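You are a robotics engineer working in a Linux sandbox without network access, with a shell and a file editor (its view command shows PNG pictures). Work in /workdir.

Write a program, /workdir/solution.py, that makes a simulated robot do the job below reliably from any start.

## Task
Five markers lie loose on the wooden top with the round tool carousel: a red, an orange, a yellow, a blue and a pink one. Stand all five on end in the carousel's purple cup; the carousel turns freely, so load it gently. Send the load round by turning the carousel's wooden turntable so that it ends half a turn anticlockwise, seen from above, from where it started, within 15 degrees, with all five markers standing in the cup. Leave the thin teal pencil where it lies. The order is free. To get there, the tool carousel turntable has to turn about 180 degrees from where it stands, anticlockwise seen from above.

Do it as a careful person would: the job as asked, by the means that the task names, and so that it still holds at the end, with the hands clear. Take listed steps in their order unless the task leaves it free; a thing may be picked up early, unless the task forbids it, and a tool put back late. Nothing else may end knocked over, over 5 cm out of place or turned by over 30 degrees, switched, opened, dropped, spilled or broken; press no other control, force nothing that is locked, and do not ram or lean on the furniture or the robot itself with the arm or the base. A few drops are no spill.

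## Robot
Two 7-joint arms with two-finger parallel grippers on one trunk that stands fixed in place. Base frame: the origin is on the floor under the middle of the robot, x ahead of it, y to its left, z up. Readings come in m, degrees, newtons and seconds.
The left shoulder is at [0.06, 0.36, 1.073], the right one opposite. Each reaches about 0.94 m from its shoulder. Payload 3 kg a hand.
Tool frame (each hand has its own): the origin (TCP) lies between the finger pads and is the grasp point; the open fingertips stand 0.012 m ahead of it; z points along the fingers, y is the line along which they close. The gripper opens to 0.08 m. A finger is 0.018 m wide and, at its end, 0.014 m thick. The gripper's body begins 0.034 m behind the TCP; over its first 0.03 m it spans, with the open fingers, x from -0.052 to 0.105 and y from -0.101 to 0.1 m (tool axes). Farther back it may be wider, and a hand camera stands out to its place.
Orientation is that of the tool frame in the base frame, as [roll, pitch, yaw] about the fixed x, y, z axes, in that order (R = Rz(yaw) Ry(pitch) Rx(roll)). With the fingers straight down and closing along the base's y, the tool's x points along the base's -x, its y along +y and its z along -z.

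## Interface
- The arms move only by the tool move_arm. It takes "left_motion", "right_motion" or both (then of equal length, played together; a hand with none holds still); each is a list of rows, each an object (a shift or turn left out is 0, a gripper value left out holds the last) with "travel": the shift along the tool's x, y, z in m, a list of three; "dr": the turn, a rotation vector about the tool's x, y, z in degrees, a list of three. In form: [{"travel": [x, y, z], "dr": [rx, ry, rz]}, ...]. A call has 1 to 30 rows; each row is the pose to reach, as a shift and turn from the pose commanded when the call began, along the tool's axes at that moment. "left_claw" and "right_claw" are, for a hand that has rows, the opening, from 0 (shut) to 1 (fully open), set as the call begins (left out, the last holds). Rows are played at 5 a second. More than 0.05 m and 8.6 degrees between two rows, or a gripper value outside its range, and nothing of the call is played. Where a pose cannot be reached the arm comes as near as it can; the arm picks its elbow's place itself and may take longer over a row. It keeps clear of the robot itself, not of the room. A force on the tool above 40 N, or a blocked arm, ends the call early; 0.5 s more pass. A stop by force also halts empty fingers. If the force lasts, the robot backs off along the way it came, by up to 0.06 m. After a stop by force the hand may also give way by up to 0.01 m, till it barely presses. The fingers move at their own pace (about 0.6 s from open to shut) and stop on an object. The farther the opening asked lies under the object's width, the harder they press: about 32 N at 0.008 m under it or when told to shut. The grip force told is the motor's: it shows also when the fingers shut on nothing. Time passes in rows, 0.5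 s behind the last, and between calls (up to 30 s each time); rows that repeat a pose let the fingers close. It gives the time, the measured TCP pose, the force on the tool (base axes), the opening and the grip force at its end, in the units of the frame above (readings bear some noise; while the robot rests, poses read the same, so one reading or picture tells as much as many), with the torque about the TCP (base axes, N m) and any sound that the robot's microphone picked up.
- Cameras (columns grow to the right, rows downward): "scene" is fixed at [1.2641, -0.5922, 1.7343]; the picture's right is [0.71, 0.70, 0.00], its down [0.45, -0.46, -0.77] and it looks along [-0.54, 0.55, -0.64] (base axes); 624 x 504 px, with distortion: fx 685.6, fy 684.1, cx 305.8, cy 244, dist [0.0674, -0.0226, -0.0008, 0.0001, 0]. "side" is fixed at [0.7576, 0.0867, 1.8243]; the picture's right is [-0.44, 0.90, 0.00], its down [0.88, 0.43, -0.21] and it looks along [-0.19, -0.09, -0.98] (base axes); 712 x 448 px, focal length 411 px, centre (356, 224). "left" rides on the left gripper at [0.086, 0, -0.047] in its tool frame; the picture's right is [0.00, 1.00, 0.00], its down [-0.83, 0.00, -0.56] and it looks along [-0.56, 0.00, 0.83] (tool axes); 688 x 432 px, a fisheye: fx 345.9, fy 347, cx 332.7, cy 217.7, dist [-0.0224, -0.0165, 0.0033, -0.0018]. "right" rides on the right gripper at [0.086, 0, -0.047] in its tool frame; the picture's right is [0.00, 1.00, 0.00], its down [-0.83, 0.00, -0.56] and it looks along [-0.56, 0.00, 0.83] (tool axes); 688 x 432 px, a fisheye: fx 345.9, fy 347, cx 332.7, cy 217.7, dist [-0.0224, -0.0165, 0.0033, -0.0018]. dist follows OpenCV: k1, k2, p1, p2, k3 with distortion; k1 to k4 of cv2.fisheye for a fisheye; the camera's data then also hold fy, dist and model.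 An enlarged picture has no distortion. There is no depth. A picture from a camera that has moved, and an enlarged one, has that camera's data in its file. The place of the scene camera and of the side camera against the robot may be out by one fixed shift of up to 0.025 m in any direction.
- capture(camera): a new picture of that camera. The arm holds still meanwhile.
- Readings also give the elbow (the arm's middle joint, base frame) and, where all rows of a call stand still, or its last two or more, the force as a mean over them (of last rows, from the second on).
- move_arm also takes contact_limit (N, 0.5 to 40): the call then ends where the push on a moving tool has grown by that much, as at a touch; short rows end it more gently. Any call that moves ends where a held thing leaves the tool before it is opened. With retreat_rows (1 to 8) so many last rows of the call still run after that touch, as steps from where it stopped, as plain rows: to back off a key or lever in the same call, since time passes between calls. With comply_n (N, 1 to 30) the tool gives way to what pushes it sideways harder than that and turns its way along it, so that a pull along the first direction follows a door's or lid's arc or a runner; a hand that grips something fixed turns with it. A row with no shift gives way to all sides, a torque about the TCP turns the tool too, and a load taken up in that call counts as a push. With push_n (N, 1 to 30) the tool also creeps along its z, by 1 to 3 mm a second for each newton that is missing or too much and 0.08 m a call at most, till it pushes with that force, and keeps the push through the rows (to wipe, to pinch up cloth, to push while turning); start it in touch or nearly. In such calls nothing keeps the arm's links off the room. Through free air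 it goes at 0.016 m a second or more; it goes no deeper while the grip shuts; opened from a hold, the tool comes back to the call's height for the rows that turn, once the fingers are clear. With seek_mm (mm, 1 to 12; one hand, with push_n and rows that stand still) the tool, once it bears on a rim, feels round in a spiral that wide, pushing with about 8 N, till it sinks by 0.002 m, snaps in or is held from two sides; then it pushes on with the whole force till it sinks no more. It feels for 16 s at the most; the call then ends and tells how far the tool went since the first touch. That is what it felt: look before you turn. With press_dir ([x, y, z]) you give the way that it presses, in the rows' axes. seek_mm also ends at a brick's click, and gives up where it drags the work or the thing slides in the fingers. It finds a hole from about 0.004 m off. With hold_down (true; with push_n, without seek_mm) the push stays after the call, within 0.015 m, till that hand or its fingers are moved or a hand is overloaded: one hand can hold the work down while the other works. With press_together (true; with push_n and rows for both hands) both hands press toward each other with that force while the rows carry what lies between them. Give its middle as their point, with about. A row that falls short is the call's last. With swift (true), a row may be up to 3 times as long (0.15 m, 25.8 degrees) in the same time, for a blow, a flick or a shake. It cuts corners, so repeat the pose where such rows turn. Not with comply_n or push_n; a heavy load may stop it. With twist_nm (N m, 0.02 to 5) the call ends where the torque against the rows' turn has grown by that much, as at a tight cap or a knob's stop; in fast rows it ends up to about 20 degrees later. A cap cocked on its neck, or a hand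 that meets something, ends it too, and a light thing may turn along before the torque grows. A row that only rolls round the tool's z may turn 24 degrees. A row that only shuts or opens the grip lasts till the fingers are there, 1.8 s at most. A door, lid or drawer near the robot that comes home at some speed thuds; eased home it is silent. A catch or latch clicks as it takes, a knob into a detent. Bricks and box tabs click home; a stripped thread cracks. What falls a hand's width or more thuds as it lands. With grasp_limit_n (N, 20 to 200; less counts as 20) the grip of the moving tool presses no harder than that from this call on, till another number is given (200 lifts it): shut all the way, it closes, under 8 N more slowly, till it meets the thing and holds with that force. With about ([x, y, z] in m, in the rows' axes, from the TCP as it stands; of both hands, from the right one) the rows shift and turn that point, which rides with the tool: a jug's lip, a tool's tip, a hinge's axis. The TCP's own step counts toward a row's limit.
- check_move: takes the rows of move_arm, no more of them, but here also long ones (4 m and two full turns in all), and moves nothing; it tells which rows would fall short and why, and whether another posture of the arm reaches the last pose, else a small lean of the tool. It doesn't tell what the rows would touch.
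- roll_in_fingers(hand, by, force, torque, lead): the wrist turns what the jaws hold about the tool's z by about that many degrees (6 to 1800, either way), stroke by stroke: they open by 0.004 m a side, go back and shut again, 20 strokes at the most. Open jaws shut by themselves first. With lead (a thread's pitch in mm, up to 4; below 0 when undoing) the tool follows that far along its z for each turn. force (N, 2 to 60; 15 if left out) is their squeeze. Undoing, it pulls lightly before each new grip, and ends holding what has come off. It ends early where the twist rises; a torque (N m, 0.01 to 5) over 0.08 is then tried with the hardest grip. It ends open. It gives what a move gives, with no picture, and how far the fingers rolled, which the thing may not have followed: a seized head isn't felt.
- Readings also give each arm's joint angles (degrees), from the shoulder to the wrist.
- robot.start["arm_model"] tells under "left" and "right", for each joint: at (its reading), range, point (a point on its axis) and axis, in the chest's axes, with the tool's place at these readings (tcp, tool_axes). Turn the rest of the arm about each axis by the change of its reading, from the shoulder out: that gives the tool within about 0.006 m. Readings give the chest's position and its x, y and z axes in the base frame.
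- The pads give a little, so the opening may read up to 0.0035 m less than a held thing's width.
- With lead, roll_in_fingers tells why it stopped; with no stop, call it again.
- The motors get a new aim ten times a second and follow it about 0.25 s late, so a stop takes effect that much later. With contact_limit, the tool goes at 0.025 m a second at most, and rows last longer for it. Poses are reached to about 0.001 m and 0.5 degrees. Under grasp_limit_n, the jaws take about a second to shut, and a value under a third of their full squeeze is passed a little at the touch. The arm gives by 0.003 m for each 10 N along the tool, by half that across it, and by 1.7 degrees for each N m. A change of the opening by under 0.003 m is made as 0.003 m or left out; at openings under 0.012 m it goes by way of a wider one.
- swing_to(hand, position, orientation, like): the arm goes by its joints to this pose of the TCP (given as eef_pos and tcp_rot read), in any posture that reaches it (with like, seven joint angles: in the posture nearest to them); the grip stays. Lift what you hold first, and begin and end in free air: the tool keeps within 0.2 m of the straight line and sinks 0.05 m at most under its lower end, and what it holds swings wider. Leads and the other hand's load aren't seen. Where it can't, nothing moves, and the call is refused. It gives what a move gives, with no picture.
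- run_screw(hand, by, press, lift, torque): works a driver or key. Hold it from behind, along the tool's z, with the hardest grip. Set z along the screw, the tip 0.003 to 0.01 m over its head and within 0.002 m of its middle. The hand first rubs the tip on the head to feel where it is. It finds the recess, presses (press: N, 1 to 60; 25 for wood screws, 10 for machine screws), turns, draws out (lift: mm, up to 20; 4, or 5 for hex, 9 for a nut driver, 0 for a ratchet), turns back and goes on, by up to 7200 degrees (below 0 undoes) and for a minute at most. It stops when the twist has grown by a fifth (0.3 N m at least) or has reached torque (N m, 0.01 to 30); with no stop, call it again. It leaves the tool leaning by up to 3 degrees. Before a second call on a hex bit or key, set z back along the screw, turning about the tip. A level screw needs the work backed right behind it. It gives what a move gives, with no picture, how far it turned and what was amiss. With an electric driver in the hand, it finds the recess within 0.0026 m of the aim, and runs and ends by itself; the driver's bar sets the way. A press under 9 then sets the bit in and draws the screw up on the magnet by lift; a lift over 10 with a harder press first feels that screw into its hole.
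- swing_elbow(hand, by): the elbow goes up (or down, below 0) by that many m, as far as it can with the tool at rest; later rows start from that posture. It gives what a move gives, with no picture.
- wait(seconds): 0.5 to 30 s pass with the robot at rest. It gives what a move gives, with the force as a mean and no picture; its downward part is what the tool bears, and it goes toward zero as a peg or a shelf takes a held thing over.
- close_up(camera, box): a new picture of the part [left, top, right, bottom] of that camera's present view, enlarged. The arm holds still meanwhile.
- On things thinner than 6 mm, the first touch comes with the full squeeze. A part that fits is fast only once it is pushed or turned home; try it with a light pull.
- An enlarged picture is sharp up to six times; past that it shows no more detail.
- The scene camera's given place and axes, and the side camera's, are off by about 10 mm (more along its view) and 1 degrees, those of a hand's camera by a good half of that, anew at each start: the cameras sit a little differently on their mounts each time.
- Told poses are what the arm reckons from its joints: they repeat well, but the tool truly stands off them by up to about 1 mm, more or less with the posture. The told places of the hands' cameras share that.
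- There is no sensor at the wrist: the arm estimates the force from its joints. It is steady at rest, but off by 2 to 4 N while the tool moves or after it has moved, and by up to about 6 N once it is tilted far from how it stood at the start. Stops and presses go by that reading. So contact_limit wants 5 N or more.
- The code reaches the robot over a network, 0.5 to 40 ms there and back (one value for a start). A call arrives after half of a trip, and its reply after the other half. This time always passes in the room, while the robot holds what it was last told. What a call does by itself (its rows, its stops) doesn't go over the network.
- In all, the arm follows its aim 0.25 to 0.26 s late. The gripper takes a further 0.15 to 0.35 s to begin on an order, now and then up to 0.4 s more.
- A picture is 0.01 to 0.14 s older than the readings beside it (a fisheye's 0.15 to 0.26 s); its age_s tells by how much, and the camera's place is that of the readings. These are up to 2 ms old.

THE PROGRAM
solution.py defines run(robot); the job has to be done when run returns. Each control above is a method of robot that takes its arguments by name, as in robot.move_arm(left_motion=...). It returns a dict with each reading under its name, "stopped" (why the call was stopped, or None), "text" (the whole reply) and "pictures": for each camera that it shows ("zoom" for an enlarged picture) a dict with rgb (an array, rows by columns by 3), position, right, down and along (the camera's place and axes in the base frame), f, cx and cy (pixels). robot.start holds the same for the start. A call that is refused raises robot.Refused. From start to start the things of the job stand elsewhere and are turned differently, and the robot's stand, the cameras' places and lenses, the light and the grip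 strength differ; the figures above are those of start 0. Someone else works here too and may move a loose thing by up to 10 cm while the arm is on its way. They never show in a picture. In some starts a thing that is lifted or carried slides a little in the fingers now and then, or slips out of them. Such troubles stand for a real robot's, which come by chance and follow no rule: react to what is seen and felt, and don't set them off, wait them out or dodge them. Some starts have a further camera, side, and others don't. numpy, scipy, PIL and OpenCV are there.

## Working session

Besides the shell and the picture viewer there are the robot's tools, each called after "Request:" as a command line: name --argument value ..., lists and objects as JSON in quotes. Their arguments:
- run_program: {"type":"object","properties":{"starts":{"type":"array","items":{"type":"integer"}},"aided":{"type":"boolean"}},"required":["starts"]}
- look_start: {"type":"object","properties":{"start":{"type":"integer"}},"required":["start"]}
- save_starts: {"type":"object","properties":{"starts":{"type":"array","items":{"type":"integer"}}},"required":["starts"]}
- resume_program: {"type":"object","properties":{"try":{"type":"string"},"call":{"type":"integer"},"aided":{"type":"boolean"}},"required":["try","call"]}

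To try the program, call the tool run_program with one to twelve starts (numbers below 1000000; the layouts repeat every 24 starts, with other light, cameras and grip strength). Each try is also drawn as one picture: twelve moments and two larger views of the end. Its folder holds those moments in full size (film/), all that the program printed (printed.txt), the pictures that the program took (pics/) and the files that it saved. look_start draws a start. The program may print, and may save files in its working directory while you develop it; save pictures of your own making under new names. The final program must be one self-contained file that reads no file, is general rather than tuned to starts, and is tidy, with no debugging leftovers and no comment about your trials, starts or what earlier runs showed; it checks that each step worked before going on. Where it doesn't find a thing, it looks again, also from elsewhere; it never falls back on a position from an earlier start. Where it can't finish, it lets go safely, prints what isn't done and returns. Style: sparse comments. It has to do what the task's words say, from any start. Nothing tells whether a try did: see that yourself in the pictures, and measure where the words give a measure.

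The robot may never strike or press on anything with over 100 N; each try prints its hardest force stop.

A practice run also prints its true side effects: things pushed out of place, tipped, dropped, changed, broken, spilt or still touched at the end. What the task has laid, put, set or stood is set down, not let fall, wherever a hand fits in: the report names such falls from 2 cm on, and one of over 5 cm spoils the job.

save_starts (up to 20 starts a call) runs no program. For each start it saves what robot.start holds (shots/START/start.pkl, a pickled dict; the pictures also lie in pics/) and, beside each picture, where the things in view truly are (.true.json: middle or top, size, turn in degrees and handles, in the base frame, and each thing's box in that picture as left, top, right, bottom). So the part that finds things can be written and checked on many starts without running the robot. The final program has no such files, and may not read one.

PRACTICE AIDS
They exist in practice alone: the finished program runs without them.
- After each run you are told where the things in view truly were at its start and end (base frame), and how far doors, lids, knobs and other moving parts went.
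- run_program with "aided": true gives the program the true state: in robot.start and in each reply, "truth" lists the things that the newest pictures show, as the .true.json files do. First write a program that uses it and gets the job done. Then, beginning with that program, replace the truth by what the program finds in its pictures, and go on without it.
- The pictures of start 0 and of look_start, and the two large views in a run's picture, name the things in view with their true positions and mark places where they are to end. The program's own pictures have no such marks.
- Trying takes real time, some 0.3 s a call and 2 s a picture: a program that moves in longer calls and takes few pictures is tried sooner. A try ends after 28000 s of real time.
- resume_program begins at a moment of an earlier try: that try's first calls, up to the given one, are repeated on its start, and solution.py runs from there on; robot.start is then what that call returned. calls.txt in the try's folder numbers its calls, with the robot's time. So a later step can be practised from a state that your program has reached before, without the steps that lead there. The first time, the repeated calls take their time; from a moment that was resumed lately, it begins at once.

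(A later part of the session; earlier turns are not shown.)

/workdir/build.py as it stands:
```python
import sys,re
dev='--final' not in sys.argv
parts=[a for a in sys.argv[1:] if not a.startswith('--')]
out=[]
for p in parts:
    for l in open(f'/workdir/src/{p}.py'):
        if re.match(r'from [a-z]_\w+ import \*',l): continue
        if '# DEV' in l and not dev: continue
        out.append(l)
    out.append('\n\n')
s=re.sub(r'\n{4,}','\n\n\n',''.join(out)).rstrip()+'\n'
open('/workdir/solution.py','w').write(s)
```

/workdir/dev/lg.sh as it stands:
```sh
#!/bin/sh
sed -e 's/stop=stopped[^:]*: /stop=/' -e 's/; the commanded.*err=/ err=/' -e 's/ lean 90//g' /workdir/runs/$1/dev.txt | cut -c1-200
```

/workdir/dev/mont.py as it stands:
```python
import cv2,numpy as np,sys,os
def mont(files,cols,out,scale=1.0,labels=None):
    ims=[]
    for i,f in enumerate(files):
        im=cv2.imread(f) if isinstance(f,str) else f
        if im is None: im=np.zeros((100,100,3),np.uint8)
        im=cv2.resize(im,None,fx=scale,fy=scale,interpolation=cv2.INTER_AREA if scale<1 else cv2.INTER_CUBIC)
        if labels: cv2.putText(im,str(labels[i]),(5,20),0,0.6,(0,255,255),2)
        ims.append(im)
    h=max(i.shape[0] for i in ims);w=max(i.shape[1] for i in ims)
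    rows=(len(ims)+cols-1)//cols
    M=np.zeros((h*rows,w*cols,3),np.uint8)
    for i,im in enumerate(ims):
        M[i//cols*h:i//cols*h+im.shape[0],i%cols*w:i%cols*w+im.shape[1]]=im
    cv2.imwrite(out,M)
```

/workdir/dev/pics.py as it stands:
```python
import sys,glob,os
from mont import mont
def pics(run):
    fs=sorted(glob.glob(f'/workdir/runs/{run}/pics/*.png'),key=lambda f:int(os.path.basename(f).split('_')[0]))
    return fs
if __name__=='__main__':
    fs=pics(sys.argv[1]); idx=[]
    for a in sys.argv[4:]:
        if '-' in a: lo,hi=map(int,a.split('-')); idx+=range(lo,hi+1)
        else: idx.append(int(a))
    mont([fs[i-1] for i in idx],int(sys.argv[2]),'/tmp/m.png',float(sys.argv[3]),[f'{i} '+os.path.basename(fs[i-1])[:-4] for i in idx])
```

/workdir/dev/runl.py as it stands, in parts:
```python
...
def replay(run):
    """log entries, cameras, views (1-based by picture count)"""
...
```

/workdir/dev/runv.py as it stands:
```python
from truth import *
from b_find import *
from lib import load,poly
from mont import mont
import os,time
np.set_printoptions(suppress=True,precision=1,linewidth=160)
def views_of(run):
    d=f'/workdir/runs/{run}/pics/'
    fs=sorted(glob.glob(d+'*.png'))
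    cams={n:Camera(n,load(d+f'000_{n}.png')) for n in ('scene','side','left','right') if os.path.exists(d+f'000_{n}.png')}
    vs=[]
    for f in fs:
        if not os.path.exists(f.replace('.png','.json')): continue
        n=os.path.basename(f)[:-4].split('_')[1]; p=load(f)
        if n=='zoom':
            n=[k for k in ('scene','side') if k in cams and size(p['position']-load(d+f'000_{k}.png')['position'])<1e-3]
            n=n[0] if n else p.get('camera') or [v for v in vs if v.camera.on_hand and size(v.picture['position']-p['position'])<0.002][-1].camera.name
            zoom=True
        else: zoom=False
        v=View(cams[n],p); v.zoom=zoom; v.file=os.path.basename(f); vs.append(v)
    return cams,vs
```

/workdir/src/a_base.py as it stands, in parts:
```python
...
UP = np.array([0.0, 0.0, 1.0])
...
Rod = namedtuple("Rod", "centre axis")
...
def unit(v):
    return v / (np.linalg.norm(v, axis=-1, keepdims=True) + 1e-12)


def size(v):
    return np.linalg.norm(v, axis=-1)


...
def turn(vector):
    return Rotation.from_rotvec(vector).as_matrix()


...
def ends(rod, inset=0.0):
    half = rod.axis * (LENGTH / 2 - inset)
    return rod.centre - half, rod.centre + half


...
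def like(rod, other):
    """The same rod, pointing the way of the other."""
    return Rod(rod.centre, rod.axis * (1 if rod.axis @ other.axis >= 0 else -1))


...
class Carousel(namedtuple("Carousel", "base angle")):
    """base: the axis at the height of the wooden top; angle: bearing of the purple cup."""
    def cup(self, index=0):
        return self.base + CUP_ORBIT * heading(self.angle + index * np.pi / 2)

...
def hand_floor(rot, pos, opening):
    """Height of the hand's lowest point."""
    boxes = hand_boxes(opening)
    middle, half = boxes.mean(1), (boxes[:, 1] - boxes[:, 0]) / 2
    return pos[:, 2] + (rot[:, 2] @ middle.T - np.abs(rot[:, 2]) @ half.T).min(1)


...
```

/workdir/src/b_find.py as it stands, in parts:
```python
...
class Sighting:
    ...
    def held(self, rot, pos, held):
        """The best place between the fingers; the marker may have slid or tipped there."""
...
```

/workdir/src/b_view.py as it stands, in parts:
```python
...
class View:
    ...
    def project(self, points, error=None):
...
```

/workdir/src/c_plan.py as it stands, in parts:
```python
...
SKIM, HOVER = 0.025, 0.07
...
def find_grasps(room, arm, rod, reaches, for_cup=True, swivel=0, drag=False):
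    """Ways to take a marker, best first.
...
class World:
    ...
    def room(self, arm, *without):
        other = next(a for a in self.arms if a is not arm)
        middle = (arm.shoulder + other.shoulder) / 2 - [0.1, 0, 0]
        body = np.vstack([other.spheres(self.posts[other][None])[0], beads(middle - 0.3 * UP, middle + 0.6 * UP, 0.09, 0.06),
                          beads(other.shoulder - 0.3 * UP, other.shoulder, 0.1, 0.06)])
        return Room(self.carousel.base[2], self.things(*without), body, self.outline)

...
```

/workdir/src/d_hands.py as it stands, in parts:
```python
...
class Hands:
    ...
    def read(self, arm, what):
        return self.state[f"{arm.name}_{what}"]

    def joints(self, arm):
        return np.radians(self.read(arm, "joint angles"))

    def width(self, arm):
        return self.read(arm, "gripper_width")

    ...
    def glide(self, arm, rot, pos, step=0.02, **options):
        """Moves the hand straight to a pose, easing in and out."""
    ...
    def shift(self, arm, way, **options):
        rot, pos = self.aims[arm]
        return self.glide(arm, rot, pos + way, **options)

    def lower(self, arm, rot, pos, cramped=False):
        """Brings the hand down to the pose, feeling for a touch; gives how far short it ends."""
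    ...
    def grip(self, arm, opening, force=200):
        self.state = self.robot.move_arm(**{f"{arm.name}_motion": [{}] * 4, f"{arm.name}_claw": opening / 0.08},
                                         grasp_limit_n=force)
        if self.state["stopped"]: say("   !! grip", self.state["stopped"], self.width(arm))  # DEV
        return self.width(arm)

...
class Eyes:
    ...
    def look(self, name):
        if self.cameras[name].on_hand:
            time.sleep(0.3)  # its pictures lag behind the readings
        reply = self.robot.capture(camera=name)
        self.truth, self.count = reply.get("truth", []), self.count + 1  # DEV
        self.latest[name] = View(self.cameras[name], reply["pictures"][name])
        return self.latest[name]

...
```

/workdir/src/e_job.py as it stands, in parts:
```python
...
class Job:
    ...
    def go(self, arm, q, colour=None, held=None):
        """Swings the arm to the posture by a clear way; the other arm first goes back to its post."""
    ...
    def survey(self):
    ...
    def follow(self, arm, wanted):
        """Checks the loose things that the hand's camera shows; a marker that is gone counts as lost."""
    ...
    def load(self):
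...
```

View /tmp/m.png

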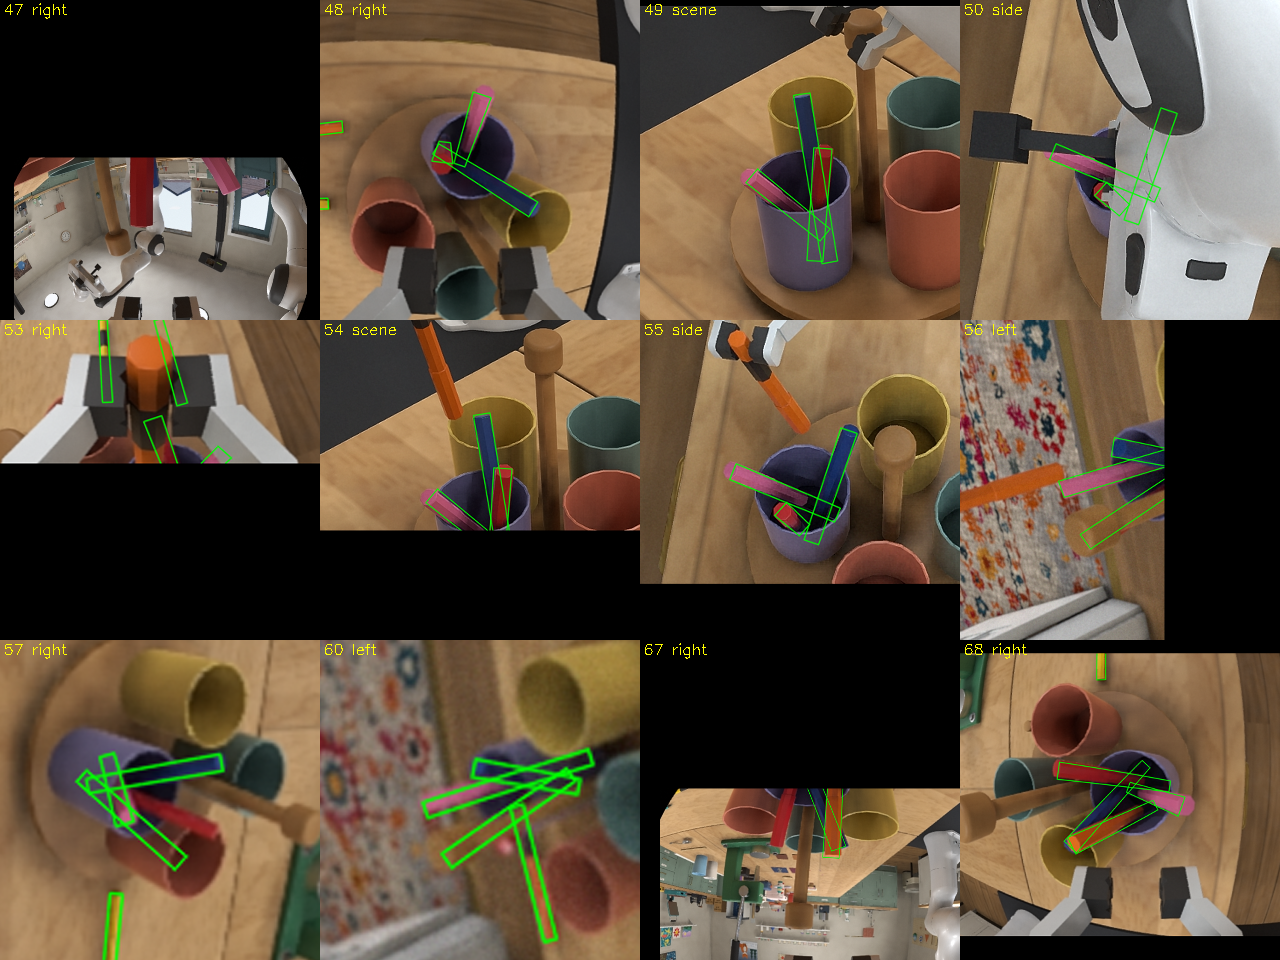

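```bash
cd /workdir/dev && cat > t_shift.py <<'EOF'
from runl import *
import glob
rows=[]
for run in sorted(os.path.basename(r) for pat in sys.argv[1:] for r in glob.glob('/workdir/runs/'+pat)):
    log=pickle.load(open(f'/workdir/runs/{run}/log.pkl','rb'))
    cur=None
    for n,e in enumerate(log):
        if e[1].startswith('==') and 'stroke' not in e[1]: cur=e[1].split()[1:4]; ad=''
        if e[1].startswith('place'): cost=e[1].split()[1]
        if e[1].startswith('hold moved'): ad=e[1].split()[2]
        if e[1].startswith('cup') and cur and cur[0] in e[2]:
            car=Carousel(*e[3]); old=Rod(*e[2][cur[0]])
            nx=[x for x in log[n+1:] if x[1].startswith('==')]
            if not nx or cur[0] not in nx[0][2]: continue
            new=Rod(*nx[0][2][cur[0]])
            f0,t0=sorted(ends(old)-car.cup(),key=lambda p:p[2]); f1,t1=sorted(ends(new)-car.cup(),key=lambda p:p[2])
            k=sum(abs(r[1][2])>0.7 for r in e[2].values())
            o=unit(t0*[1,1,0]); s=np.cross(UP,o)
            rows.append((np.degrees(np.arccos(abs(old.axis[2]))),f"{run[4:]:8} {k} {cur[2]:4} c{cost} h{ad:4} lean {np.degrees(np.arccos(abs(old.axis[2]))):2.0f} foot {1000*f0@o:3.0f},{1000*f0@s:3.0f} -> {1000*f1@o:3.0f},{1000*f1@s:3.0f} top {1000*t1@o:3.0f},{1000*t1@s:3.0f} {'***' if size(t1-t0)>0.02 else ''}"))
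            cur=None
for r in sorted(rows,key=lambda r:(round(r[0]),r[1].split()[2])): print(r[1])
EOF
python3 t_shift.py '015*' '011_start[31]*' 011_start22
```

```text
start22  5 A0   c0.4 h0.9  lean  7 foot  14,  0 ->  14, -3 top  33, -0 
start1   3 A0   c0.7 h8.5  lean  7 foot  14, -0 ->   9,  3 top  38, -7 
start5   3 A0   c0.7 h1.8  lean  7 foot  14,  0 ->  16, -5 top  34, -5 
start3   2 A18  c0.8 h2.1  lean  7 foot  14, -0 ->  14,  2 top  36,  4 
start3   4 A18  c0.6 h2.3  lean  7 foot  14, -0 ->  14,  1 top  28,-15 
start1   1 A18  c0.1 h2.7  lean  7 foot  14,  0 ->  13,  1 top  33,  2 
start6   2 A18  c0.8 h5.4  lean  7 foot  14, -0 ->  10,  6 top  34,  7 
start5   1 A27  c0.1 h2.2  lean  7 foot  14,  0 ->  13, -3 top  36,  2 
start9   3 A27  c1.3 h1.4  lean  7 foot  14, -0 ->  15, -1 top  34,  3 
start1   2 A9   c0.7 h1.7  lean  7 foot  14, -0 ->  14, -2 top  32,  6 
start1   5 A9   c1.0 h0.2  lean  7 foot  14,  0 ->  13, -4 top  35,  1 
start6   4 A9   c0.9 h2.0  lean  7 foot  14, -0 ->  15, -1 top  35,  0 
start4   2 B0   c0.6 h1.1  lean  7 foot  14, -0 ->   7, -9 top  34, -6 
start5   4 B0   c0.7 h5.1  lean  7 foot  14,  0 ->  11, 14 top  31, 15 
start5   5 B0   c1.2 h2.0  lean  7 foot  14, -0 ->   8, -2 top  29,-16 
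start4   1 B18  c0.0 h1.2  lean  7 foot  14, -0 ->  17,  4 top  34,  1 
start9   2 B27  c0.8 h4.4  lean  7 foot  14, -0 ->  11, -2 top  33, 11 
start11  4 B36  c0.6 h3.1  lean  7 foot  14,  0 ->   3,  9 top  32, -0 
start3   1 B36  c0.0 h5.6  lean  7 foot  14,  0 ->  11, -4 top  37,  2 
start6   1 B36  c0.0 h2.2  lean  7 foot  14,  0 ->  15,  3 top  35, -6 
start9   4 B36  c0.8 h3.3  lean  7 foot  14, -0 ->  13, -6 top  32, -0 
start9   5 B36  c0.1 h2.7  lean  7 foot  14, -0 ->   4, -9 top  35,  4 
start11  1 B45  c0.4 h3.4  lean  7 foot  14, -0 ->  21,  1 top  32,  0 
start11  2 B45  c0.6 h3.6  lean  7 foot  14,  0 ->  15,  1 top  34,  4 
start11  3 B45  c0.7 h1.3  lean  7 foot  14, -0 ->  11, -1 top  35,  6 
start11  5 B45  c0.0 h2.0  lean  7 foot  14,  0 ->  12, -0 top  32,  1 
start22  1 B45  c0.2 h3.8  lean  7 foot  14, -0 ->  10,  1 top  36, -1 
start22  2 B45  c0.7 h4.8  lean  7 foot  14,  0 ->  10,  2 top  33,  1 
start22  4 B45  c0.6 h2.6  lean  7 foot  14, -0 ->  12, -4 top  30, 13 
start3   5 B45  c0.6 h1.8  lean  7 foot  14, -0 ->  14,  1 top  32,-16 
start10  1 B45  c0.1 h3.6  lean  7 foot  14, -0 ->  10,  4 top  34,  7 
start10  2 B45  c0.6 h2.3  lean  7 foot  14, -0 ->  15,  1 top  34, -8 
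start10  3 B45  c1.4 h1.3  lean  7 foot  14,  0 ->   4,-25 top -11, 48 ***
start2   1 B45  c0.0 h4.8  lean  7 foot  14,  0 ->  13,  1 top  35,  3 
start2   3 B45  c0.7 h2.8  lean  7 foot  14, -0 ->  16,-16 top -26, 40 ***
start4   4 B45  c0.6 h6.7  lean  7 foot  14, -0 ->   7,-10 top  20,  1 
start7   5 B45  c1.4 h3.3  lean  7 foot  14, -0 ->  13, -3 top  32, -1 
start9   1 B45  c0.0 h1.2  lean  7 foot  14,  0 ->  13, -1 top  36, -5 
start1   4 B9   c0.7 h4.5  lean  7 foot  14, -0 ->  15, -3 top  34, -6 
start2   2 B9   c0.7 h2.3  lean  7 foot  14,  0 ->  16,  0 top  31,  3 
start7   1 B9   c0.1 h1.4  lean  7 foot  14,  0 ->  18, 15 top -32,-36 ***
start4   3 A0   c1.0 h3.6  lean  8 foot  14,  5 ->  15,  2 top  31, -6 
start5   2 B18  c0.8 h3.2  lean  8 foot  14, -5 ->  11, -4 top  17, -8 
start22  3 B45  c0.8 h1.0  lean  8 foot  14,  5 ->  15,  0 top  27,-27 ***
start3   3 B45  c0.8 h2.6  lean  8 foot  14, -5 ->  14,  6 top  32, -4 
start10  4 B45  c0.9 h3.7  lean  8 foot  14,  5 ->  16,  3 top  30,-12 
start6   3 B9   c1.2 h6.0  lean  8 foot  14,  5 ->   6, 22 top   9,-49 ***
start7   3 B9   c1.7 h5.2  lean  8 foot  14, -5 ->   8, -1 top  36, -3 
start6   5 B45  c2.1 h12.2 lean 10 foot  12, 12 ->  -2, 22 top  38,-27 ***
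start10  5 B9   c1.3 h3.4  lean 10 foot  12, 12 ->  12, 12 top  32,-10 
start2   5 A0   c2.2 h3.4  lean 13 foot   9, 19 ->  -3, 19 top  41,-25 ***
start2   4 A9   c1.5 h1.3  lean 13 foot   9, 19 ->  11, 24 top  33,-28 ***
start7   2 B18  c1.2 h2.4  lean 13 foot   9,-19 ->   8,-20 top  33, 33 ***
start7   4 B27  c2.0 h2.9  lean 13 foot   9, 19 ->  16, 19 top  34, -6 
start4   5 B45  c2.4 h2.0  lean 15 foot   3,  0 ->   8,  2 top  40, -3 
```

```bash
cd /workdir && awk '$2>236 && $2<252' runs/015_start7/calls.txt; awk '$2>205 && $2<234' runs/015_start5/calls.txt; python3 - <<'EOF'
import sys; sys.path.insert(0,'/workdir/dev')
from runl import *
log,cams,view=replay('015_start7')
for i in (54,55):
    v=view(i); n=v.camera.name
    w=view([j for j in range(1,12) if view(j).camera.name==n][0])
    e=[x for x in log if x[5]>=i][0]; car=Carousel(*e[3]); print(n,w.project(car.cup()+UP*0.12), w.picture['f']*0.1/size(w.eye-car.cup()))
EOF
```

```text
144 236.4 s move_arm
145 237.5 s move_arm
146 239.6 s swing_to
147 242.1 s swing_to
148 244.1 s swing_to
149 244.4 s capture
150 244.5 s close_up
151 244.6 s close_up
152 244.6 s close_up
153 249.9 s move_arm
154 250.6 s move_arm
134 205.6 s move_arm
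135 206.9 s move_arm
136 213.4 s swing_to
137 213.8 s capture
138 213.8 s close_up
139 213.9 s close_up
140 213.9 s close_up
141 215.5 s swing_to
142 222.2 s move_arm
143 223.9 s move_arm
144 225.4 s move_arm
145 226.8 s move_arm
146 227.1 s capture
147 229.7 s swing_to
148 231.7 s swing_to
149 233.3 s swing_to
150 233.6 s capture
151 233.7 s close_up
152 233.7 s close_up
153 233.8 s close_up
scene [203.  238.6] 76.32102664971707
side [324.6 208.1] 45.75229013672852
```

```bash
cd /workdir && cat > solution.py <<'EOF'
import numpy as np
def run(robot):
    s = robot.capture(camera="right")
    s = robot.wait(seconds=0.5)
    from scipy.spatial.transform import Rotation as R
    rot = R.from_euler("xyz", s["right_tcp_rot"], degrees=True).as_matrix()
    for d in (0.055, 0.018, 0.012, 0.012, 0.012, 0.012, 0.012):
        rows = [{"travel": (np.array([0, 0, -d]) @ rot * (i + 1) / 4).tolist()} for i in range(4)]
        r = robot.move_arm(right_motion=rows, contact_limit=8)
        z = robot.close_up(camera="scene", box=[120, 130, 290, 300])
        robot.close_up(camera="side", box=[275, 160, 375, 260])
        print(r["t"], r["right_gripper_width"], r["stopped"], r["right_eef_pos"], r["right_force"], r["right_torque"], [t["centre"] for t in z["truth"] if t["name"] == "marker"])
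        if r["stopped"]:
            break
EOF
```

```text
(no output)
```

Request:
resume_program --try "015_start7" --call 152 --aided true

```text
start 7: the program ran to its end; ended at 254 s after 17 calls; force stops 0; side effects: marker on the floor; picture: runs/016_start7/film.png
truly, at the start (base frame, m): marker middle [0.727, -0.119, 0.856], turned 10.0 degrees; empty carousel cup top [0.541, -0.06, 0.88], turned 0.0 degrees; marker middle [0.729, -0.073, 0.856], turned -176.0 degrees; marker middle [0.751, 0.01, 0.856], turned 180.0 degrees; marker middle [0.809, 0.095, 0.856], turned -178.0 degrees; marker middle [0.751, 0.15, 0.856], turned 180.0 degrees; tool carousel turntable middle [0.542, 0.009, 0.892], turned to 0.0 degrees (shut 0.0, open 360.0); eyelet press lever middle [0.759, 0.314, 1.143], turned to -0.0 degrees (shut 0.0, open 80.0); eyelet press ram middle [0.72, 0.35, 0.968], slid to -0.0 (shut -0.001, open 0.036); leather tag middle [0.61, 0.475, 0.851], turned -91.0 degrees; leather tag middle [0.675, 0.475, 0.851], turned -92.0 degrees
truly, at the end (base frame, m): marker middle [0.555, -0.058, 0.942], turned 37.0 degrees; empty carousel cup top [0.541, -0.06, 0.88], turned 0.0 degrees; marker middle [0.741, -0.206, 0.847], turned -40.0 degrees; marker middle [0.751, 0.01, 0.856], turned 180.0 degrees; marker middle [0.529, -0.053, 0.941], turned 179.0 degrees; marker middle [0.536, -0.075, 0.943], turned -73.0 degrees; tool carousel turntable middle [0.542, 0.009, 0.892], turned to -0.0 degrees (shut 0.0, open 360.0); reds drawer middle [0.505, -0.04, 0.738], slid to 0.0 (shut 0.0, open 0.256); eyelet press lever middle [0.759, 0.314, 1.143], turned to -0.0 degrees (shut 0.0, open 80.0); yellows drawer middle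 [0.505, -0.04, 0.624], slid to 0.0 (shut 0.0, open 0.256); eyelet press ram middle [0.72, 0.35, 0.968], slid to -0.0 (shut -0.001, open 0.036)
truly, parts that move: tool carousel turntable turns from 0 (shut) to 360 (open) degrees: 0 at the start, -0.4 to 0 on the way, -0 at the end; eyelet press lever turns from 0 (shut) to 80 (open) degrees: -0 at the start, -0 to -0 on the way, -0 at the end; eyelet press ram slides from -1 (shut) to 36 (open) mm: -0 at the start, -0 to -0 on the way, -0 at the end; reds drawer slides from 0 (shut) to 256 (open) mm: 0 at the start, 0 to 0 on the way, 0 at the end; yellows drawer slides from 0 (shut) to 256 (open) mm: 0 at the start, 0 to 0 on the way, 0 at the end; tracing drawer slides from 0 (shut) to 256 (open) mm: 0 at the start, 0 to 0 on the way, 0 at the end; prints drawer slides from 0 (shut) to 256 (open) mm: 0 at the start, 0 to 0 on the way, 0 at the end; stencils drawer slides from 0 (shut) to 256 (open) mm: 0 at the start, 0 to 0 on the way, 0 at the end
248.8 0.0118 None [0.5156, -0.0854, 1.0961] [1.1, -1.2, -2.5] [0.13, -0.27, -0.01] [[0.563, -0.066, 0.949], [0.52, -0.074, 1.043], [0.751, 0.01, 0.856], [0.536, -0.043, 0.944], [0.538, -0.073, 0.941]]
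250.2 0.0118 None [0.5156, -0.0854, 1.0778] [0.7, -0.8, -2.5] [-0.03, -0.15, 0.03] [[0.563, -0.066, 0.949], [0.52, -0.074, 1.025], [0.751, 0.01, 0.856], [0.536, -0.043, 0.944], [0.538, -0.073, 0.941]]
251.7 0.0118 None [0.5157, -0.0852, 1.0661] [1.0, -1.3, -2.3] [0.07, -0.21, 0.08] [[0.563, -0.066, 0.949], [0.52, -0.074, 1.013], [0.751, 0.01, 0.856], [0.536, -0.043, 0.944], [0.538, -0.073, 0.941]]
253.1 0.0118 None [0.5159, -0.0853, 1.054] [1.9, -2.0, -2.0] [0.06, -0.07, 0.13] [[0.563, -0.066, 0.949], [0.52, -0.074, 1.001], [0.751, 0.01, 0.856], [0.536, -0.043, 0.944], [0.538, -0.073, 0.941]]
254.0 0.0 stopped in row 3 (right hand): the held thing left the tool; the commanded pose is now the measured one [0.5159, -0.0856, 1.0469] [1.2, -2.1, -1.4] [-0.01, -0.02, 0.22] [[0.555, -0.058, 0.942], [0.707, -0.166, 0.883], [0.751, 0.01, 0.856], [0.529, -0.053, 0.941], [0.536, -0.075, 0.943]]
```

```bash
cd /workdir && python3 dev/pics.py 016_start7 4 0.5 4-11 1 && echo ok
```

```text
ok
```

View /tmp/m.png

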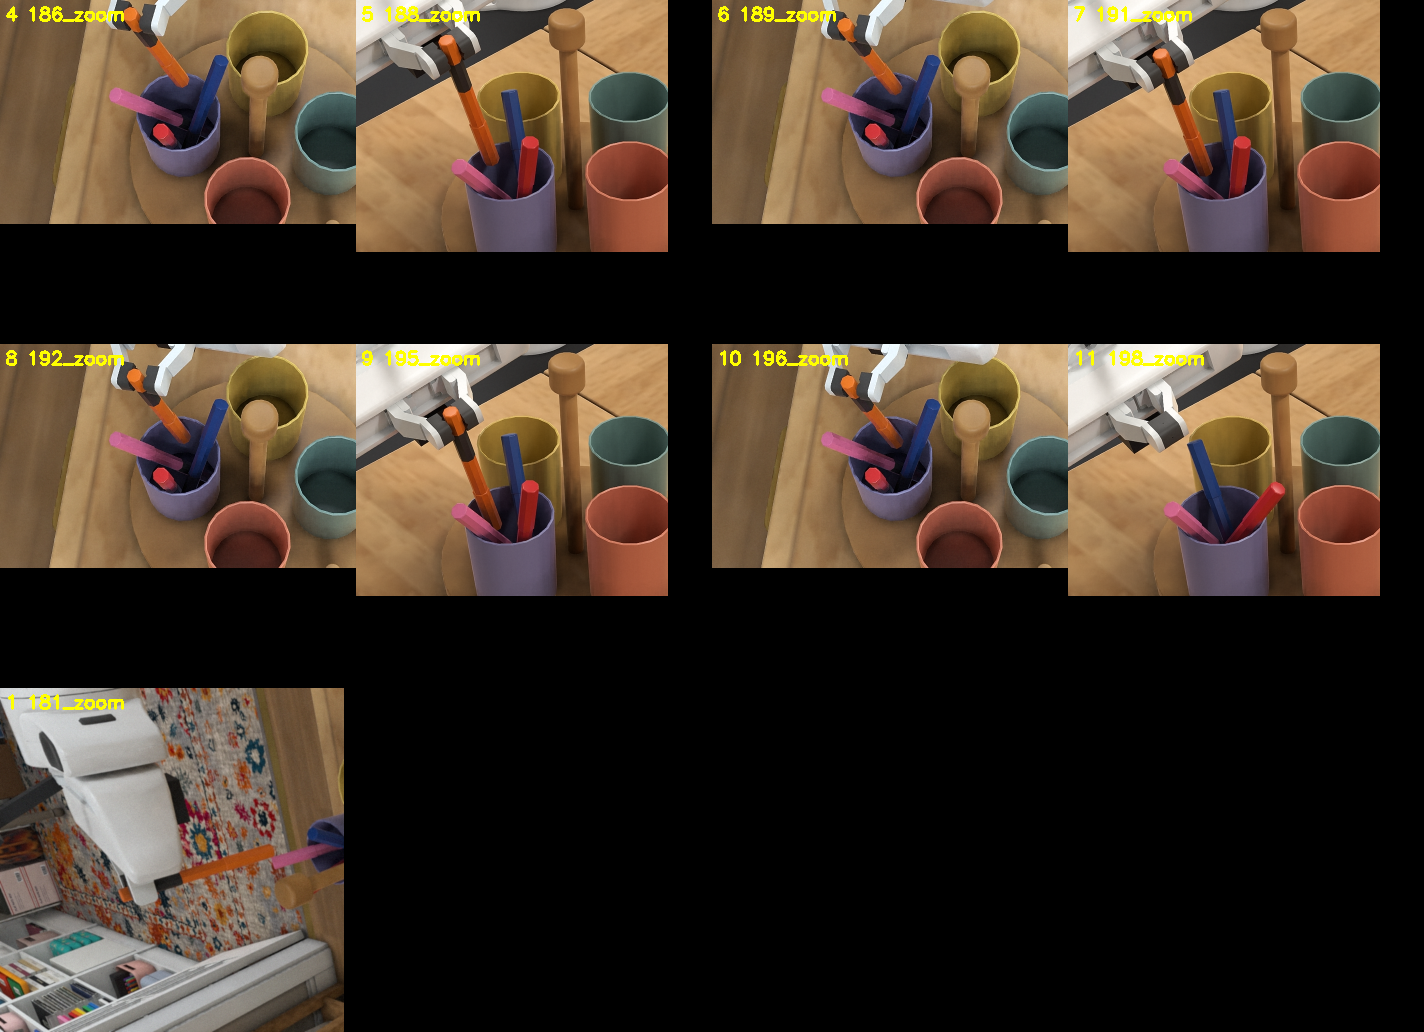

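```bash
cd /workdir && tail -8 runs/016_start7/calls.txt && cat > solution.py <<'EOF'
import numpy as np
def run(robot):
    s = robot.wait(seconds=0.5)
    from scipy.spatial.transform import Rotation as R
    rot = R.from_euler("xyz", s["right_tcp_rot"], degrees=True).as_matrix()
    print(s["right_tcp_rot"], rot.round(2))
    for d in [0.001] * 14:
        rows = [{"travel": (np.array([0, 0, -d]) @ rot).tolist()}] * 3
        r = robot.move_arm(right_motion=rows)
        z = robot.close_up(camera="side", box=[300, 180, 350, 230])
        print(r["t"], r["right_gripper_width"], r["right_gripper_force"], r["stopped"], r["right_eef_pos"], r["right_force"], r["right_torque"], [t["centre"] for t in z["truth"] if t["name"] == "marker"], r["text"].split("sound")[1:][:1])
        if r["stopped"]:
            break
EOF
```

```text
162 251.7 s close_up
163 251.7 s close_up
164 253.1 s move_arm
165 253.1 s close_up
166 253.2 s close_up
167 254.0 s move_arm
168 254.1 s close_up
169 254.1 s close_up
```

Request:
resume_program --try "016_start7" --call 166 --aided true

```text
start 7: the program ran to its end; ended at 271 s after 29 calls; force stops 0; side effects: marker is still touched; picture: runs/017_start7/film.png
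truly, at the start (base frame, m): marker middle [0.727, -0.119, 0.856], turned 10.0 degrees; empty carousel cup top [0.541, -0.06, 0.88], turned 0.0 degrees; marker middle [0.729, -0.073, 0.856], turned -176.0 degrees; marker middle [0.751, 0.01, 0.856], turned 180.0 degrees; marker middle [0.809, 0.095, 0.856], turned -178.0 degrees; marker middle [0.751, 0.15, 0.856], turned 180.0 degrees; tool carousel turntable middle [0.542, 0.009, 0.892], turned to 0.0 degrees (shut 0.0, open 360.0); eyelet press lever middle [0.759, 0.314, 1.143], turned to -0.0 degrees (shut 0.0, open 80.0); eyelet press ram middle [0.72, 0.35, 0.968], slid to -0.0 (shut -0.001, open 0.036); leather tag middle [0.61, 0.475, 0.851], turned -91.0 degrees; leather tag middle [0.675, 0.475, 0.851], turned -92.0 degrees
truly, at the end (base frame, m): marker middle [0.563, -0.066, 0.949], turned 1.0 degrees; empty carousel cup top [0.541, -0.06, 0.88], turned 0.0 degrees; marker middle [0.521, -0.074, 0.986], turned 99.0 degrees; marker middle [0.751, 0.01, 0.856], turned 180.0 degrees; marker middle [0.536, -0.043, 0.944], turned 152.0 degrees; marker middle [0.538, -0.073, 0.941], turned -78.0 degrees; tool carousel turntable middle [0.542, 0.009, 0.892], turned to -0.4 degrees (shut 0.0, open 360.0); reds drawer middle [0.505, -0.04, 0.738], slid to 0.0 (shut 0.0, open 0.256); eyelet press lever middle [0.759, 0.314, 1.143], turned to -0.0 degrees (shut 0.0, open 80.0); yellows drawer middle [0.505, -0.04, 0.624], slid to 0.0 (shut 0.0, open 0.256); eyelet press ram middle [0.72, 0.35, 0.968], slid to -0.0 (shut -0.001, open 0.036)
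truly, parts that move: tool carousel turntable turns from 0 (shut) to 360 (open) degrees: 0 at the start, -0.4 to 0 on the way, -0.4 at the end; eyelet press lever turns from 0 (shut) to 80 (open) degrees: -0 at the start, -0 to -0 on the way, -0 at the end; eyelet press ram slides from -1 (shut) to 36 (open) mm: -0 at the start, -0 to -0 on the way, -0 at the end; reds drawer slides from 0 (shut) to 256 (open) mm: 0 at the start, 0 to 0 on the way, 0 at the end; yellows drawer slides from 0 (shut) to 256 (open) mm: 0 at the start, 0 to 0 on the way, 0 at the end

257.9 0.0118 30.8 None [0.5158, -0.0853, 1.0511] [1.8, -2.3, -2.5] [0.1, -0.25, 0.26] [[0.563, -0.066, 0.949], [0.52, -0.074, 0.998], [0.751, 0.01, 0.856], [0.536, -0.043, 0.944], [0.538, -0.073, 0.941]] []
259.1 0.0118 31.5 None [0.5158, -0.0853, 1.0501] [1.5, -2.8, -2.2] [0.1, -0.22, 0.31] [[0.563, -0.066, 0.949], [0.52, -0.074, 0.997], [0.751, 0.01, 0.856], [0.536, -0.043, 0.944], [0.538, -0.073, 0.941]] []
260.3 0.0118 30.9 None [0.5165, -0.0845, 1.0489] [1.5, -2.7, -2.0] [0.02, -0.24, 0.22] [[0.563, -0.066, 0.949], [0.521, -0.074, 0.996], [0.751, 0.01, 0.856], [0.536, -0.043, 0.944], [0.538, -0.073, 0.941]] []
261.5 0.0118 31.6 None [0.5166, -0.0846, 1.0481] [1.5, -2.2, -2.2] [0.01, -0.21, 0.19] [[0.563, -0.066, 0.949], [0.521, -0.074, 0.995], [0.751, 0.01, 0.856], [0.536, -0.043, 0.944], [0.538, -0.073, 0.941]] []
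262.7 0.0118 31.4 None [0.5164, -0.0846, 1.047] [1.3, -1.9, -2.3] [0.02, -0.26, 0.1] [[0.563, -0.066, 0.949], [0.521, -0.074, 0.994], [0.751, 0.01, 0.856], [0.536, -0.043, 0.944], [0.538, -0.073, 0.941]] []
263.9 0.0118 31.2 None [0.5163, -0.0845, 1.0458] [1.6, -1.6, -2.3] [0.05, -0.22, 0.07] [[0.563, -0.066, 0.949], [0.521, -0.074, 0.993], [0.751, 0.01, 0.856], [0.536, -0.043, 0.944], [0.538, -0.073, 0.941]] []
265.1 0.0118 30.7 None [0.5164, -0.0845, 1.0447] [1.8, -1.3, -2.4] [0.02, -0.15, 0.0] [[0.563, -0.066, 0.949], [0.521, -0.074, 0.992], [0.751, 0.01, 0.856], [0.536, -0.043, 0.944], [0.538, -0.073, 0.941]] []
266.3 0.0118 30.8 None [0.5164, -0.0847, 1.0437] [1.6, -1.3, -1.8] [0.01, -0.11, 0.04] [[0.563, -0.066, 0.949], [0.521, -0.074, 0.991], [0.751, 0.01, 0.856], [0.536, -0.043, 0.944], [0.538, -0.073, 0.941]] []
267.5 0.0118 30.7 None [0.5165, -0.0846, 1.0427] [1.8, -1.5, -2.0] [0.02, -0.2, 0.1] [[0.563, -0.066, 0.949], [0.521, -0.074, 0.99], [0.751, 0.01, 0.856], [0.536, -0.043, 0.944], [0.538, -0.073, 0.941]] []
268.6 0.0118 31.3 None [0.5166, -0.0847, 1.0417] [1.1, -1.8, -2.0] [0.06, -0.22, 0.12] [[0.563, -0.066, 0.949], [0.521, -0.074, 0.988], [0.751, 0.01, 0.856], [0.536, -0.043, 0.944], [0.538, -0.073, 0.941]] []
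269.8 0.0118 30.5 None [0.5165, -0.0846, 1.0407] [1.3, -2.1, -1.7] [-0.03, -0.21, 0.12] [[0.563, -0.066, 0.949], [0.521, -0.074, 0.987], [0.751, 0.01, 0.856], [0.536, -0.043, 0.944], [0.538, -0.073, 0.941]] []
271.0 0.0118 31.4 None [0.5164, -0.0848, 1.0395] [1.4, -2.5, -2.1] [0.09, -0.33, 0.21] [[0.563, -0.066, 0.949], [0.521, -0.074, 0.986], [0.751, 0.01, 0.856], [0.536, -0.043, 0.944], [0.538, -0.073, 0.941]] []
```

```bash
cd /workdir && python3 - <<'EOF'
import pickle
log=pickle.load(open('runs/015_start7/log.pkl','rb'))
for e in log:
    t=[x for x in e[6] if 'turntable' in x['name']]
    if t and e[0]<270 and e[1][:3] in('cup','hol','ora'): print(round(e[0]),e[1][:20],{k:v for k,v in t[0].items() if k not in('name','box','size')})
print([x for x in e[6] if x['name']=='marker'][:1])
EOF
python3 dev/pics.py 017_start7 4 0.5 2 6 10 14 ; head -3 runs/017_start7/printed.txt
```

```text
44 orange on top [ 0.72 {'centre': [0.542, 0.009, 0.892], 'handles': [[0.616, 0.083, 0.91]], 'moves': 'turns', 'axis': [0.0, 0.0, 1.0], 'pivot': [0.541, 0.008, 0.87], 'now': 0.0, 'shut_open': [0.0, 360.0]}
115 hold moved 1.4 [[54, {'centre': [0.542, 0.009, 0.892], 'handles': [[0.616, 0.083, 0.91]], 'moves': 'turns', 'axis': [0.0, 0.0, 1.0], 'pivot': [0.541, 0.008, 0.87], 'now': 0.0, 'shut_open': [0.0, 360.0]}
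135 cup 5 {'centre': [0.542, 0.009, 0.892], 'handles': [[0.616, 0.083, 0.91]], 'moves': 'turns', 'axis': [0.0, 0.0, 1.0], 'pivot': [0.541, 0.008, 0.87], 'now': 0.0, 'shut_open': [0.0, 360.0]}
156 hold moved 2.4 [[57, {'centre': [0.542, 0.009, 0.892], 'handles': [[0.616, 0.083, 0.91]], 'moves': 'turns', 'axis': [0.0, 0.0, 1.0], 'pivot': [0.541, 0.008, 0.87], 'now': 0.0, 'shut_open': [0.0, 360.0]}
173 cup 5 {'centre': [0.542, 0.009, 0.892], 'handles': [[0.616, 0.083, 0.91]], 'moves': 'turns', 'axis': [0.0, 0.0, 1.0], 'pivot': [0.541, 0.008, 0.87], 'now': 0.0, 'shut_open': [0.0, 360.0]}
201 hold moved 5.2 [[52, {'centre': [0.542, 0.009, 0.892], 'handles': [[0.616, 0.083, 0.91]], 'moves': 'turns', 'axis': [0.0, 0.0, 1.0], 'pivot': [0.541, 0.008, 0.87], 'now': 0.0, 'shut_open': [0.0, 360.0]}
219 cup 5 {'centre': [0.542, 0.009, 0.892], 'handles': [[0.617, 0.082, 0.91]], 'moves': 'turns', 'axis': [0.0, 0.0, 1.0], 'pivot': [0.541, 0.008, 0.87], 'now': -0.4, 'shut_open': [0.0, 360.0]}
244 hold moved 2.2 [[23, {'centre': [0.542, 0.009, 0.892], 'handles': [[0.617, 0.082, 0.91]], 'moves': 'turns', 'axis': [0.0, 0.0, 1.0], 'pivot': [0.541, 0.008, 0.87], 'now': -0.4, 'shut_open': [0.0, 360.0]}
261 orange on top [ 0.66 {'centre': [0.542, 0.009, 0.892], 'handles': [[0.616, 0.082, 0.91]], 'moves': 'turns', 'axis': [0.0, 0.0, 1.0], 'pivot': [0.541, 0.008, 0.87], 'now': -0.3, 'shut_open': [0.0, 360.0]}
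[{'name': 'marker', 'centre': [0.527, 0.067, 0.943], 'size': [0.138, 0.013, 0.011], 'yaw': -106.0, 'tilt': 92, 'foot_top_z': [0.88, 1.005]}]
[-105.9, -77.5, -81.3] [[ 0.03 -0.13  0.99]
 [-0.21 -0.97 -0.12]
 [ 0.98 -0.21 -0.06]]
```

View /tmp/m.png

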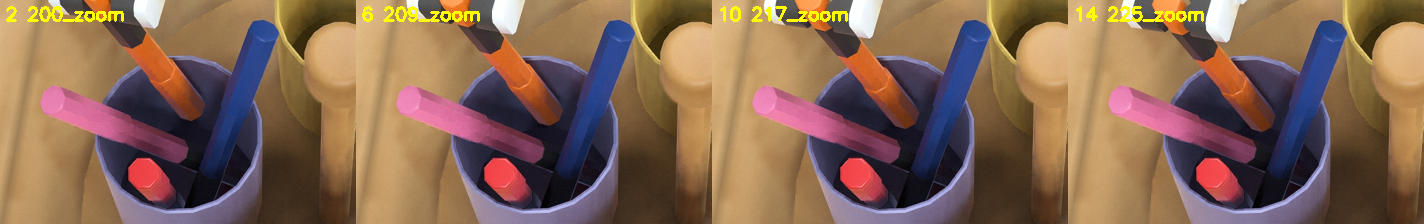

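```bash
cd /workdir && cat > solution.py <<'EOF'
import numpy as np
def run(robot):
    s = robot.move_arm(right_motion=[{}] * 4, grasp_limit_n=20)
    print(s["right_gripper_width"], s["right_gripper_force"])
    from scipy.spatial.transform import Rotation as R
    rot = R.from_euler("xyz", s["right_tcp_rot"], degrees=True).as_matrix()
    for d in (0.012, 0.012, 0.012):
        rows = [{"travel": (np.array([0, 0, -d]) @ rot * (i + 1) / 4).tolist()} for i in range(4)]
        r = robot.move_arm(right_motion=rows, contact_limit=8)
        z = robot.close_up(camera="scene", box=[120, 130, 290, 300])
        print(r["t"], r["right_gripper_width"], r["right_gripper_force"], r["stopped"], r["right_eef_pos"], [t["centre"] for t in z["truth"] if t["name"] == "marker"])
        if r["stopped"]:
            break
    robot.wait(seconds=1)
EOF
for r in runs/015*; do dev/lg.sh ${r#runs/} | grep -E "==|grip w|hold moved|left the" | sed -e 's/\[\[.*\]\]//' -e 's/direct=//' | awk '/==/{s=$4" "$6; o=$8} /grip w/{g=$4} /hold moved/{split(g,a,"="); split($6,b,"="); if (a[2]-b[2]>0.0003 || $5>6) print "'${r#runs/}'",s,o,g,$5,$6,$7,$8,$9,$10} /left the/{print "'${r#runs/}' LOST",s,g}'; done
```

```text
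015_start1 yellow A0 open=0.032 w=0.0116 8.5 w=0.0116 err [0, -1, 4]
015_start10 blue B45 open=0.032 w=0.0122 3.6 w=0.0104 err [1, 3, 1]
015_start10 yellow B45 open=0.032 w=0.0122 3.7 w=0.0116 err [1, -2, 2]
015_start10 pink B9 open=0.032 w=0.012 3.4 w=0.0104 err [0, -3, 0]
015_start2 pink A18 open=0.080 w=0.0119 10.4 w=0.0119 err [-7, 7, 2]
015_start2 pink B45 open=0.032 w=0.0121 4.8 w=0.0114 err [1, -2, 0]
015_start2 red B9 open=0.032 w=0.0119 2.3 w=0.0106 err [0, -3, 1]
015_start2 orange A18 open=0.080 w=0.0121 5.3 w=0.0108 err [0, 0, 0]
015_start2 yellow A0 open=0.032 w=0.0119 3.4 w=0.0103 err [-1, -2, 1]
015_start4 pink A0 open=0.032 w=0.0117 3.6 w=0.0103 err [-3, -4, 0]
015_start4 blue B45 open=0.032 w=0.012 6.7 w=0.0107 err [0, -3, 1]
015_start5 pink A27 open=0.032 w=0.0119 2.2 w=0.0106 err [-2, -1, 2]
015_start6 LOST red B27 w=0.0117
015_start6 pink A18 open=0.032 w=0.0117 5.4 w=0.0101 err [3, -2, 0]
015_start6 orange B9 open=0.032 w=0.0117 6.0 w=0.0101 err [0, -4, 1]
015_start6 yellow B45 open=0.032 w=0.0117 12.2 w=0.0105 err [-2, -5, 1]
015_start7 LOST pink B9 w=0.0118
015_start7 red B9 open=0.022 w=0.0115 5.2 w=0.0108 err [-1, 1, 1]
015_start7 LOST orange A0 w=0.0119
015_start7 yellow A12 open=0.032 w=0.0106 9.4 w=0.0106 err [0, 0, -1]
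015_start7 yellow B45 open=0.032 w=0.0119 3.3 w=0.0113 err [1, -2, -1]
015_start9 blue B27 open=0.032 w=0.0121 4.4 w=0.0101 err [3, -1, 0]
015_start9 yellow B36 open=0.032 w=0.0121 3.3 w=0.0109 err [1, -2, 3]
015_start9 orange B36 open=0.032 w=0.0121 2.7 w=0.0117 err [2, 0, 0]
```

Request:
resume_program --try "016_start7" --call 166 --aided true

```text
start 7: the program ran to its end; ended at 260 s after 8 calls; force stops 0; side effects: marker is still touched; picture: runs/018_start7/film.png
truly, at the start (base frame, m): marker middle [0.727, -0.119, 0.856], turned 10.0 degrees; empty carousel cup top [0.541, -0.06, 0.88], turned 0.0 degrees; marker middle [0.729, -0.073, 0.856], turned -176.0 degrees; marker middle [0.751, 0.01, 0.856], turned 180.0 degrees; marker middle [0.809, 0.095, 0.856], turned -178.0 degrees; marker middle [0.751, 0.15, 0.856], turned 180.0 degrees; tool carousel turntable middle [0.542, 0.009, 0.892], turned to 0.0 degrees (shut 0.0, open 360.0); eyelet press lever middle [0.759, 0.314, 1.143], turned to -0.0 degrees (shut 0.0, open 80.0); eyelet press ram middle [0.72, 0.35, 0.968], slid to -0.0 (shut -0.001, open 0.036); leather tag middle [0.61, 0.475, 0.851], turned -91.0 degrees; leather tag middle [0.675, 0.475, 0.851], turned -92.0 degrees
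truly, at the end (base frame, m): marker middle [0.563, -0.066, 0.949], turned 1.0 degrees; empty carousel cup top [0.541, -0.06, 0.88], turned 0.0 degrees; marker middle [0.52, -0.074, 0.965], turned 97.0 degrees; marker middle [0.751, 0.01, 0.856], turned 180.0 degrees; marker middle [0.536, -0.043, 0.944], turned 152.0 degrees; marker middle [0.538, -0.073, 0.941], turned -78.0 degrees; tool carousel turntable middle [0.542, 0.009, 0.892], turned to -0.4 degrees (shut 0.0, open 360.0); reds drawer middle [0.505, -0.04, 0.738], slid to 0.0 (shut 0.0, open 0.256); eyelet press lever middle [0.759, 0.314, 1.143], turned to -0.0 degrees (shut 0.0, open 80.0); yellows drawer middle [0.505, -0.04, 0.624], slid to 0.0 (shut 0.0, open 0.256); eyelet press ram middle [0.72, 0.35, 0.968], slid to -0.0 (shut -0.001, open 0.036)
truly, parts that move: tool carousel turntable turns from 0 (shut) to 360 (open) degrees: 0 at the start, -0.4 to 0 on the way, -0.4 at the end; eyelet press lever turns from 0 (shut) to 80 (open) degrees: -0 at the start, -0 to -0 on the way, -0 at the end; eyelet press ram slides from -1 (shut) to 36 (open) mm: -0 at the start, -0 to -0 on the way, -0 at the end; reds drawer slides from 0 (shut) to 256 (open) mm: 0 at the start, 0 to 0 on the way, 0 at the end; yellows drawer slides from 0 (shut) to 256 (open) mm: 0 at the start, 0 to 0 on the way, 0 at the end
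0.012 19.1
256.1 0.012 19.0 None [0.5159, -0.0853, 1.042] [[0.563, -0.066, 0.949], [0.521, -0.074, 0.989], [0.751, 0.01, 0.856], [0.536, -0.043, 0.944], [0.538, -0.073, 0.941]]
257.4 0.012 19.3 None [0.5153, -0.0848, 1.03] [[0.563, -0.066, 0.949], [0.52, -0.073, 0.977], [0.751, 0.01, 0.856], [0.536, -0.043, 0.944], [0.538, -0.073, 0.941]]
258.8 0.012 19.0 None [0.5153, -0.085, 1.0182] [[0.563, -0.066, 0.949], [0.52, -0.074, 0.965], [0.751, 0.01, 0.856], [0.536, -0.043, 0.944], [0.538, -0.073, 0.941]]
```

```bash
cd /workdir && cat > src/x_seat.py <<'EOF'
def run(robot):
    job = Job(robot)
    job.survey()
    hands, world = job.hands, job.world
    arm, colour = job.arms[0], "pink"
    for force, tilt, delta, side in itertools.product((20, 200), (18, 45), (5, 12), (0, 0.003)):
        rod = world.rods[colour]
        gs = [g for g in find_grasps(world.room(arm, colour), arm, rod, [0.015]) if abs(np.degrees(np.arcsin(g.held.axis[2])) - tilt) < 1 and g.held.axis[0] > 0]
        g = gs[0]
        if size(hands.joints(arm) - g.q_above) > 0.3:
            job.go(arm, g.q_above)
        hands.grip(arm, g.opening)
        job.follow(arm, colour)
        new = like(world.rods[colour], rod)
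        spin = turn(np.cross(rod.axis, new.axis))
        rot, pos = spin @ g.rot, new.centre + spin @ (g.pos - rod.centre)
        short = hands.lower(arm, rot, pos)
        w = [hands.grip(arm, 0.0, force)]
        down = rot @ g.held.axis
        across = np.cross(UP, down)
        for share in (0.5, 1.0):
            r2 = turn(across * np.radians(delta) * share) @ rot
            p2 = pos + across * side * share
            p2[2] += hand_floor(rot[None], pos[None], 0.012)[0] - hand_floor(r2[None], p2[None], 0.012)[0]
            hands.glide(arm, r2, p2, step=0.001)
            w.append(hands.width(arm))
        F = hands.read(arm, "force")
        hands.shift(arm, UP * 0.02)
        w.append(hands.width(arm))
        v = job.eyes.look(arm.name)
        t = min((t for t in job.eyes.truth if t["name"] == "marker"), key=lambda t: size(t["centre"] - new.centre))
        print(force, tilt, delta, side, round(short * 1000, 1), w, F, t["centre"], t.get("foot_top_z"), t.get("tilt"))
        hands.glide(arm, r2, p2 + UP * 0.001)
        hands.grip(arm, g.opening)
        hands.shift(arm, UP * HOVER)
        job.follow(arm, colour)
EOF
python3 build.py a_base b_view b_find c_plan d_hands e_job x_seat
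```

```text
(no output)
```

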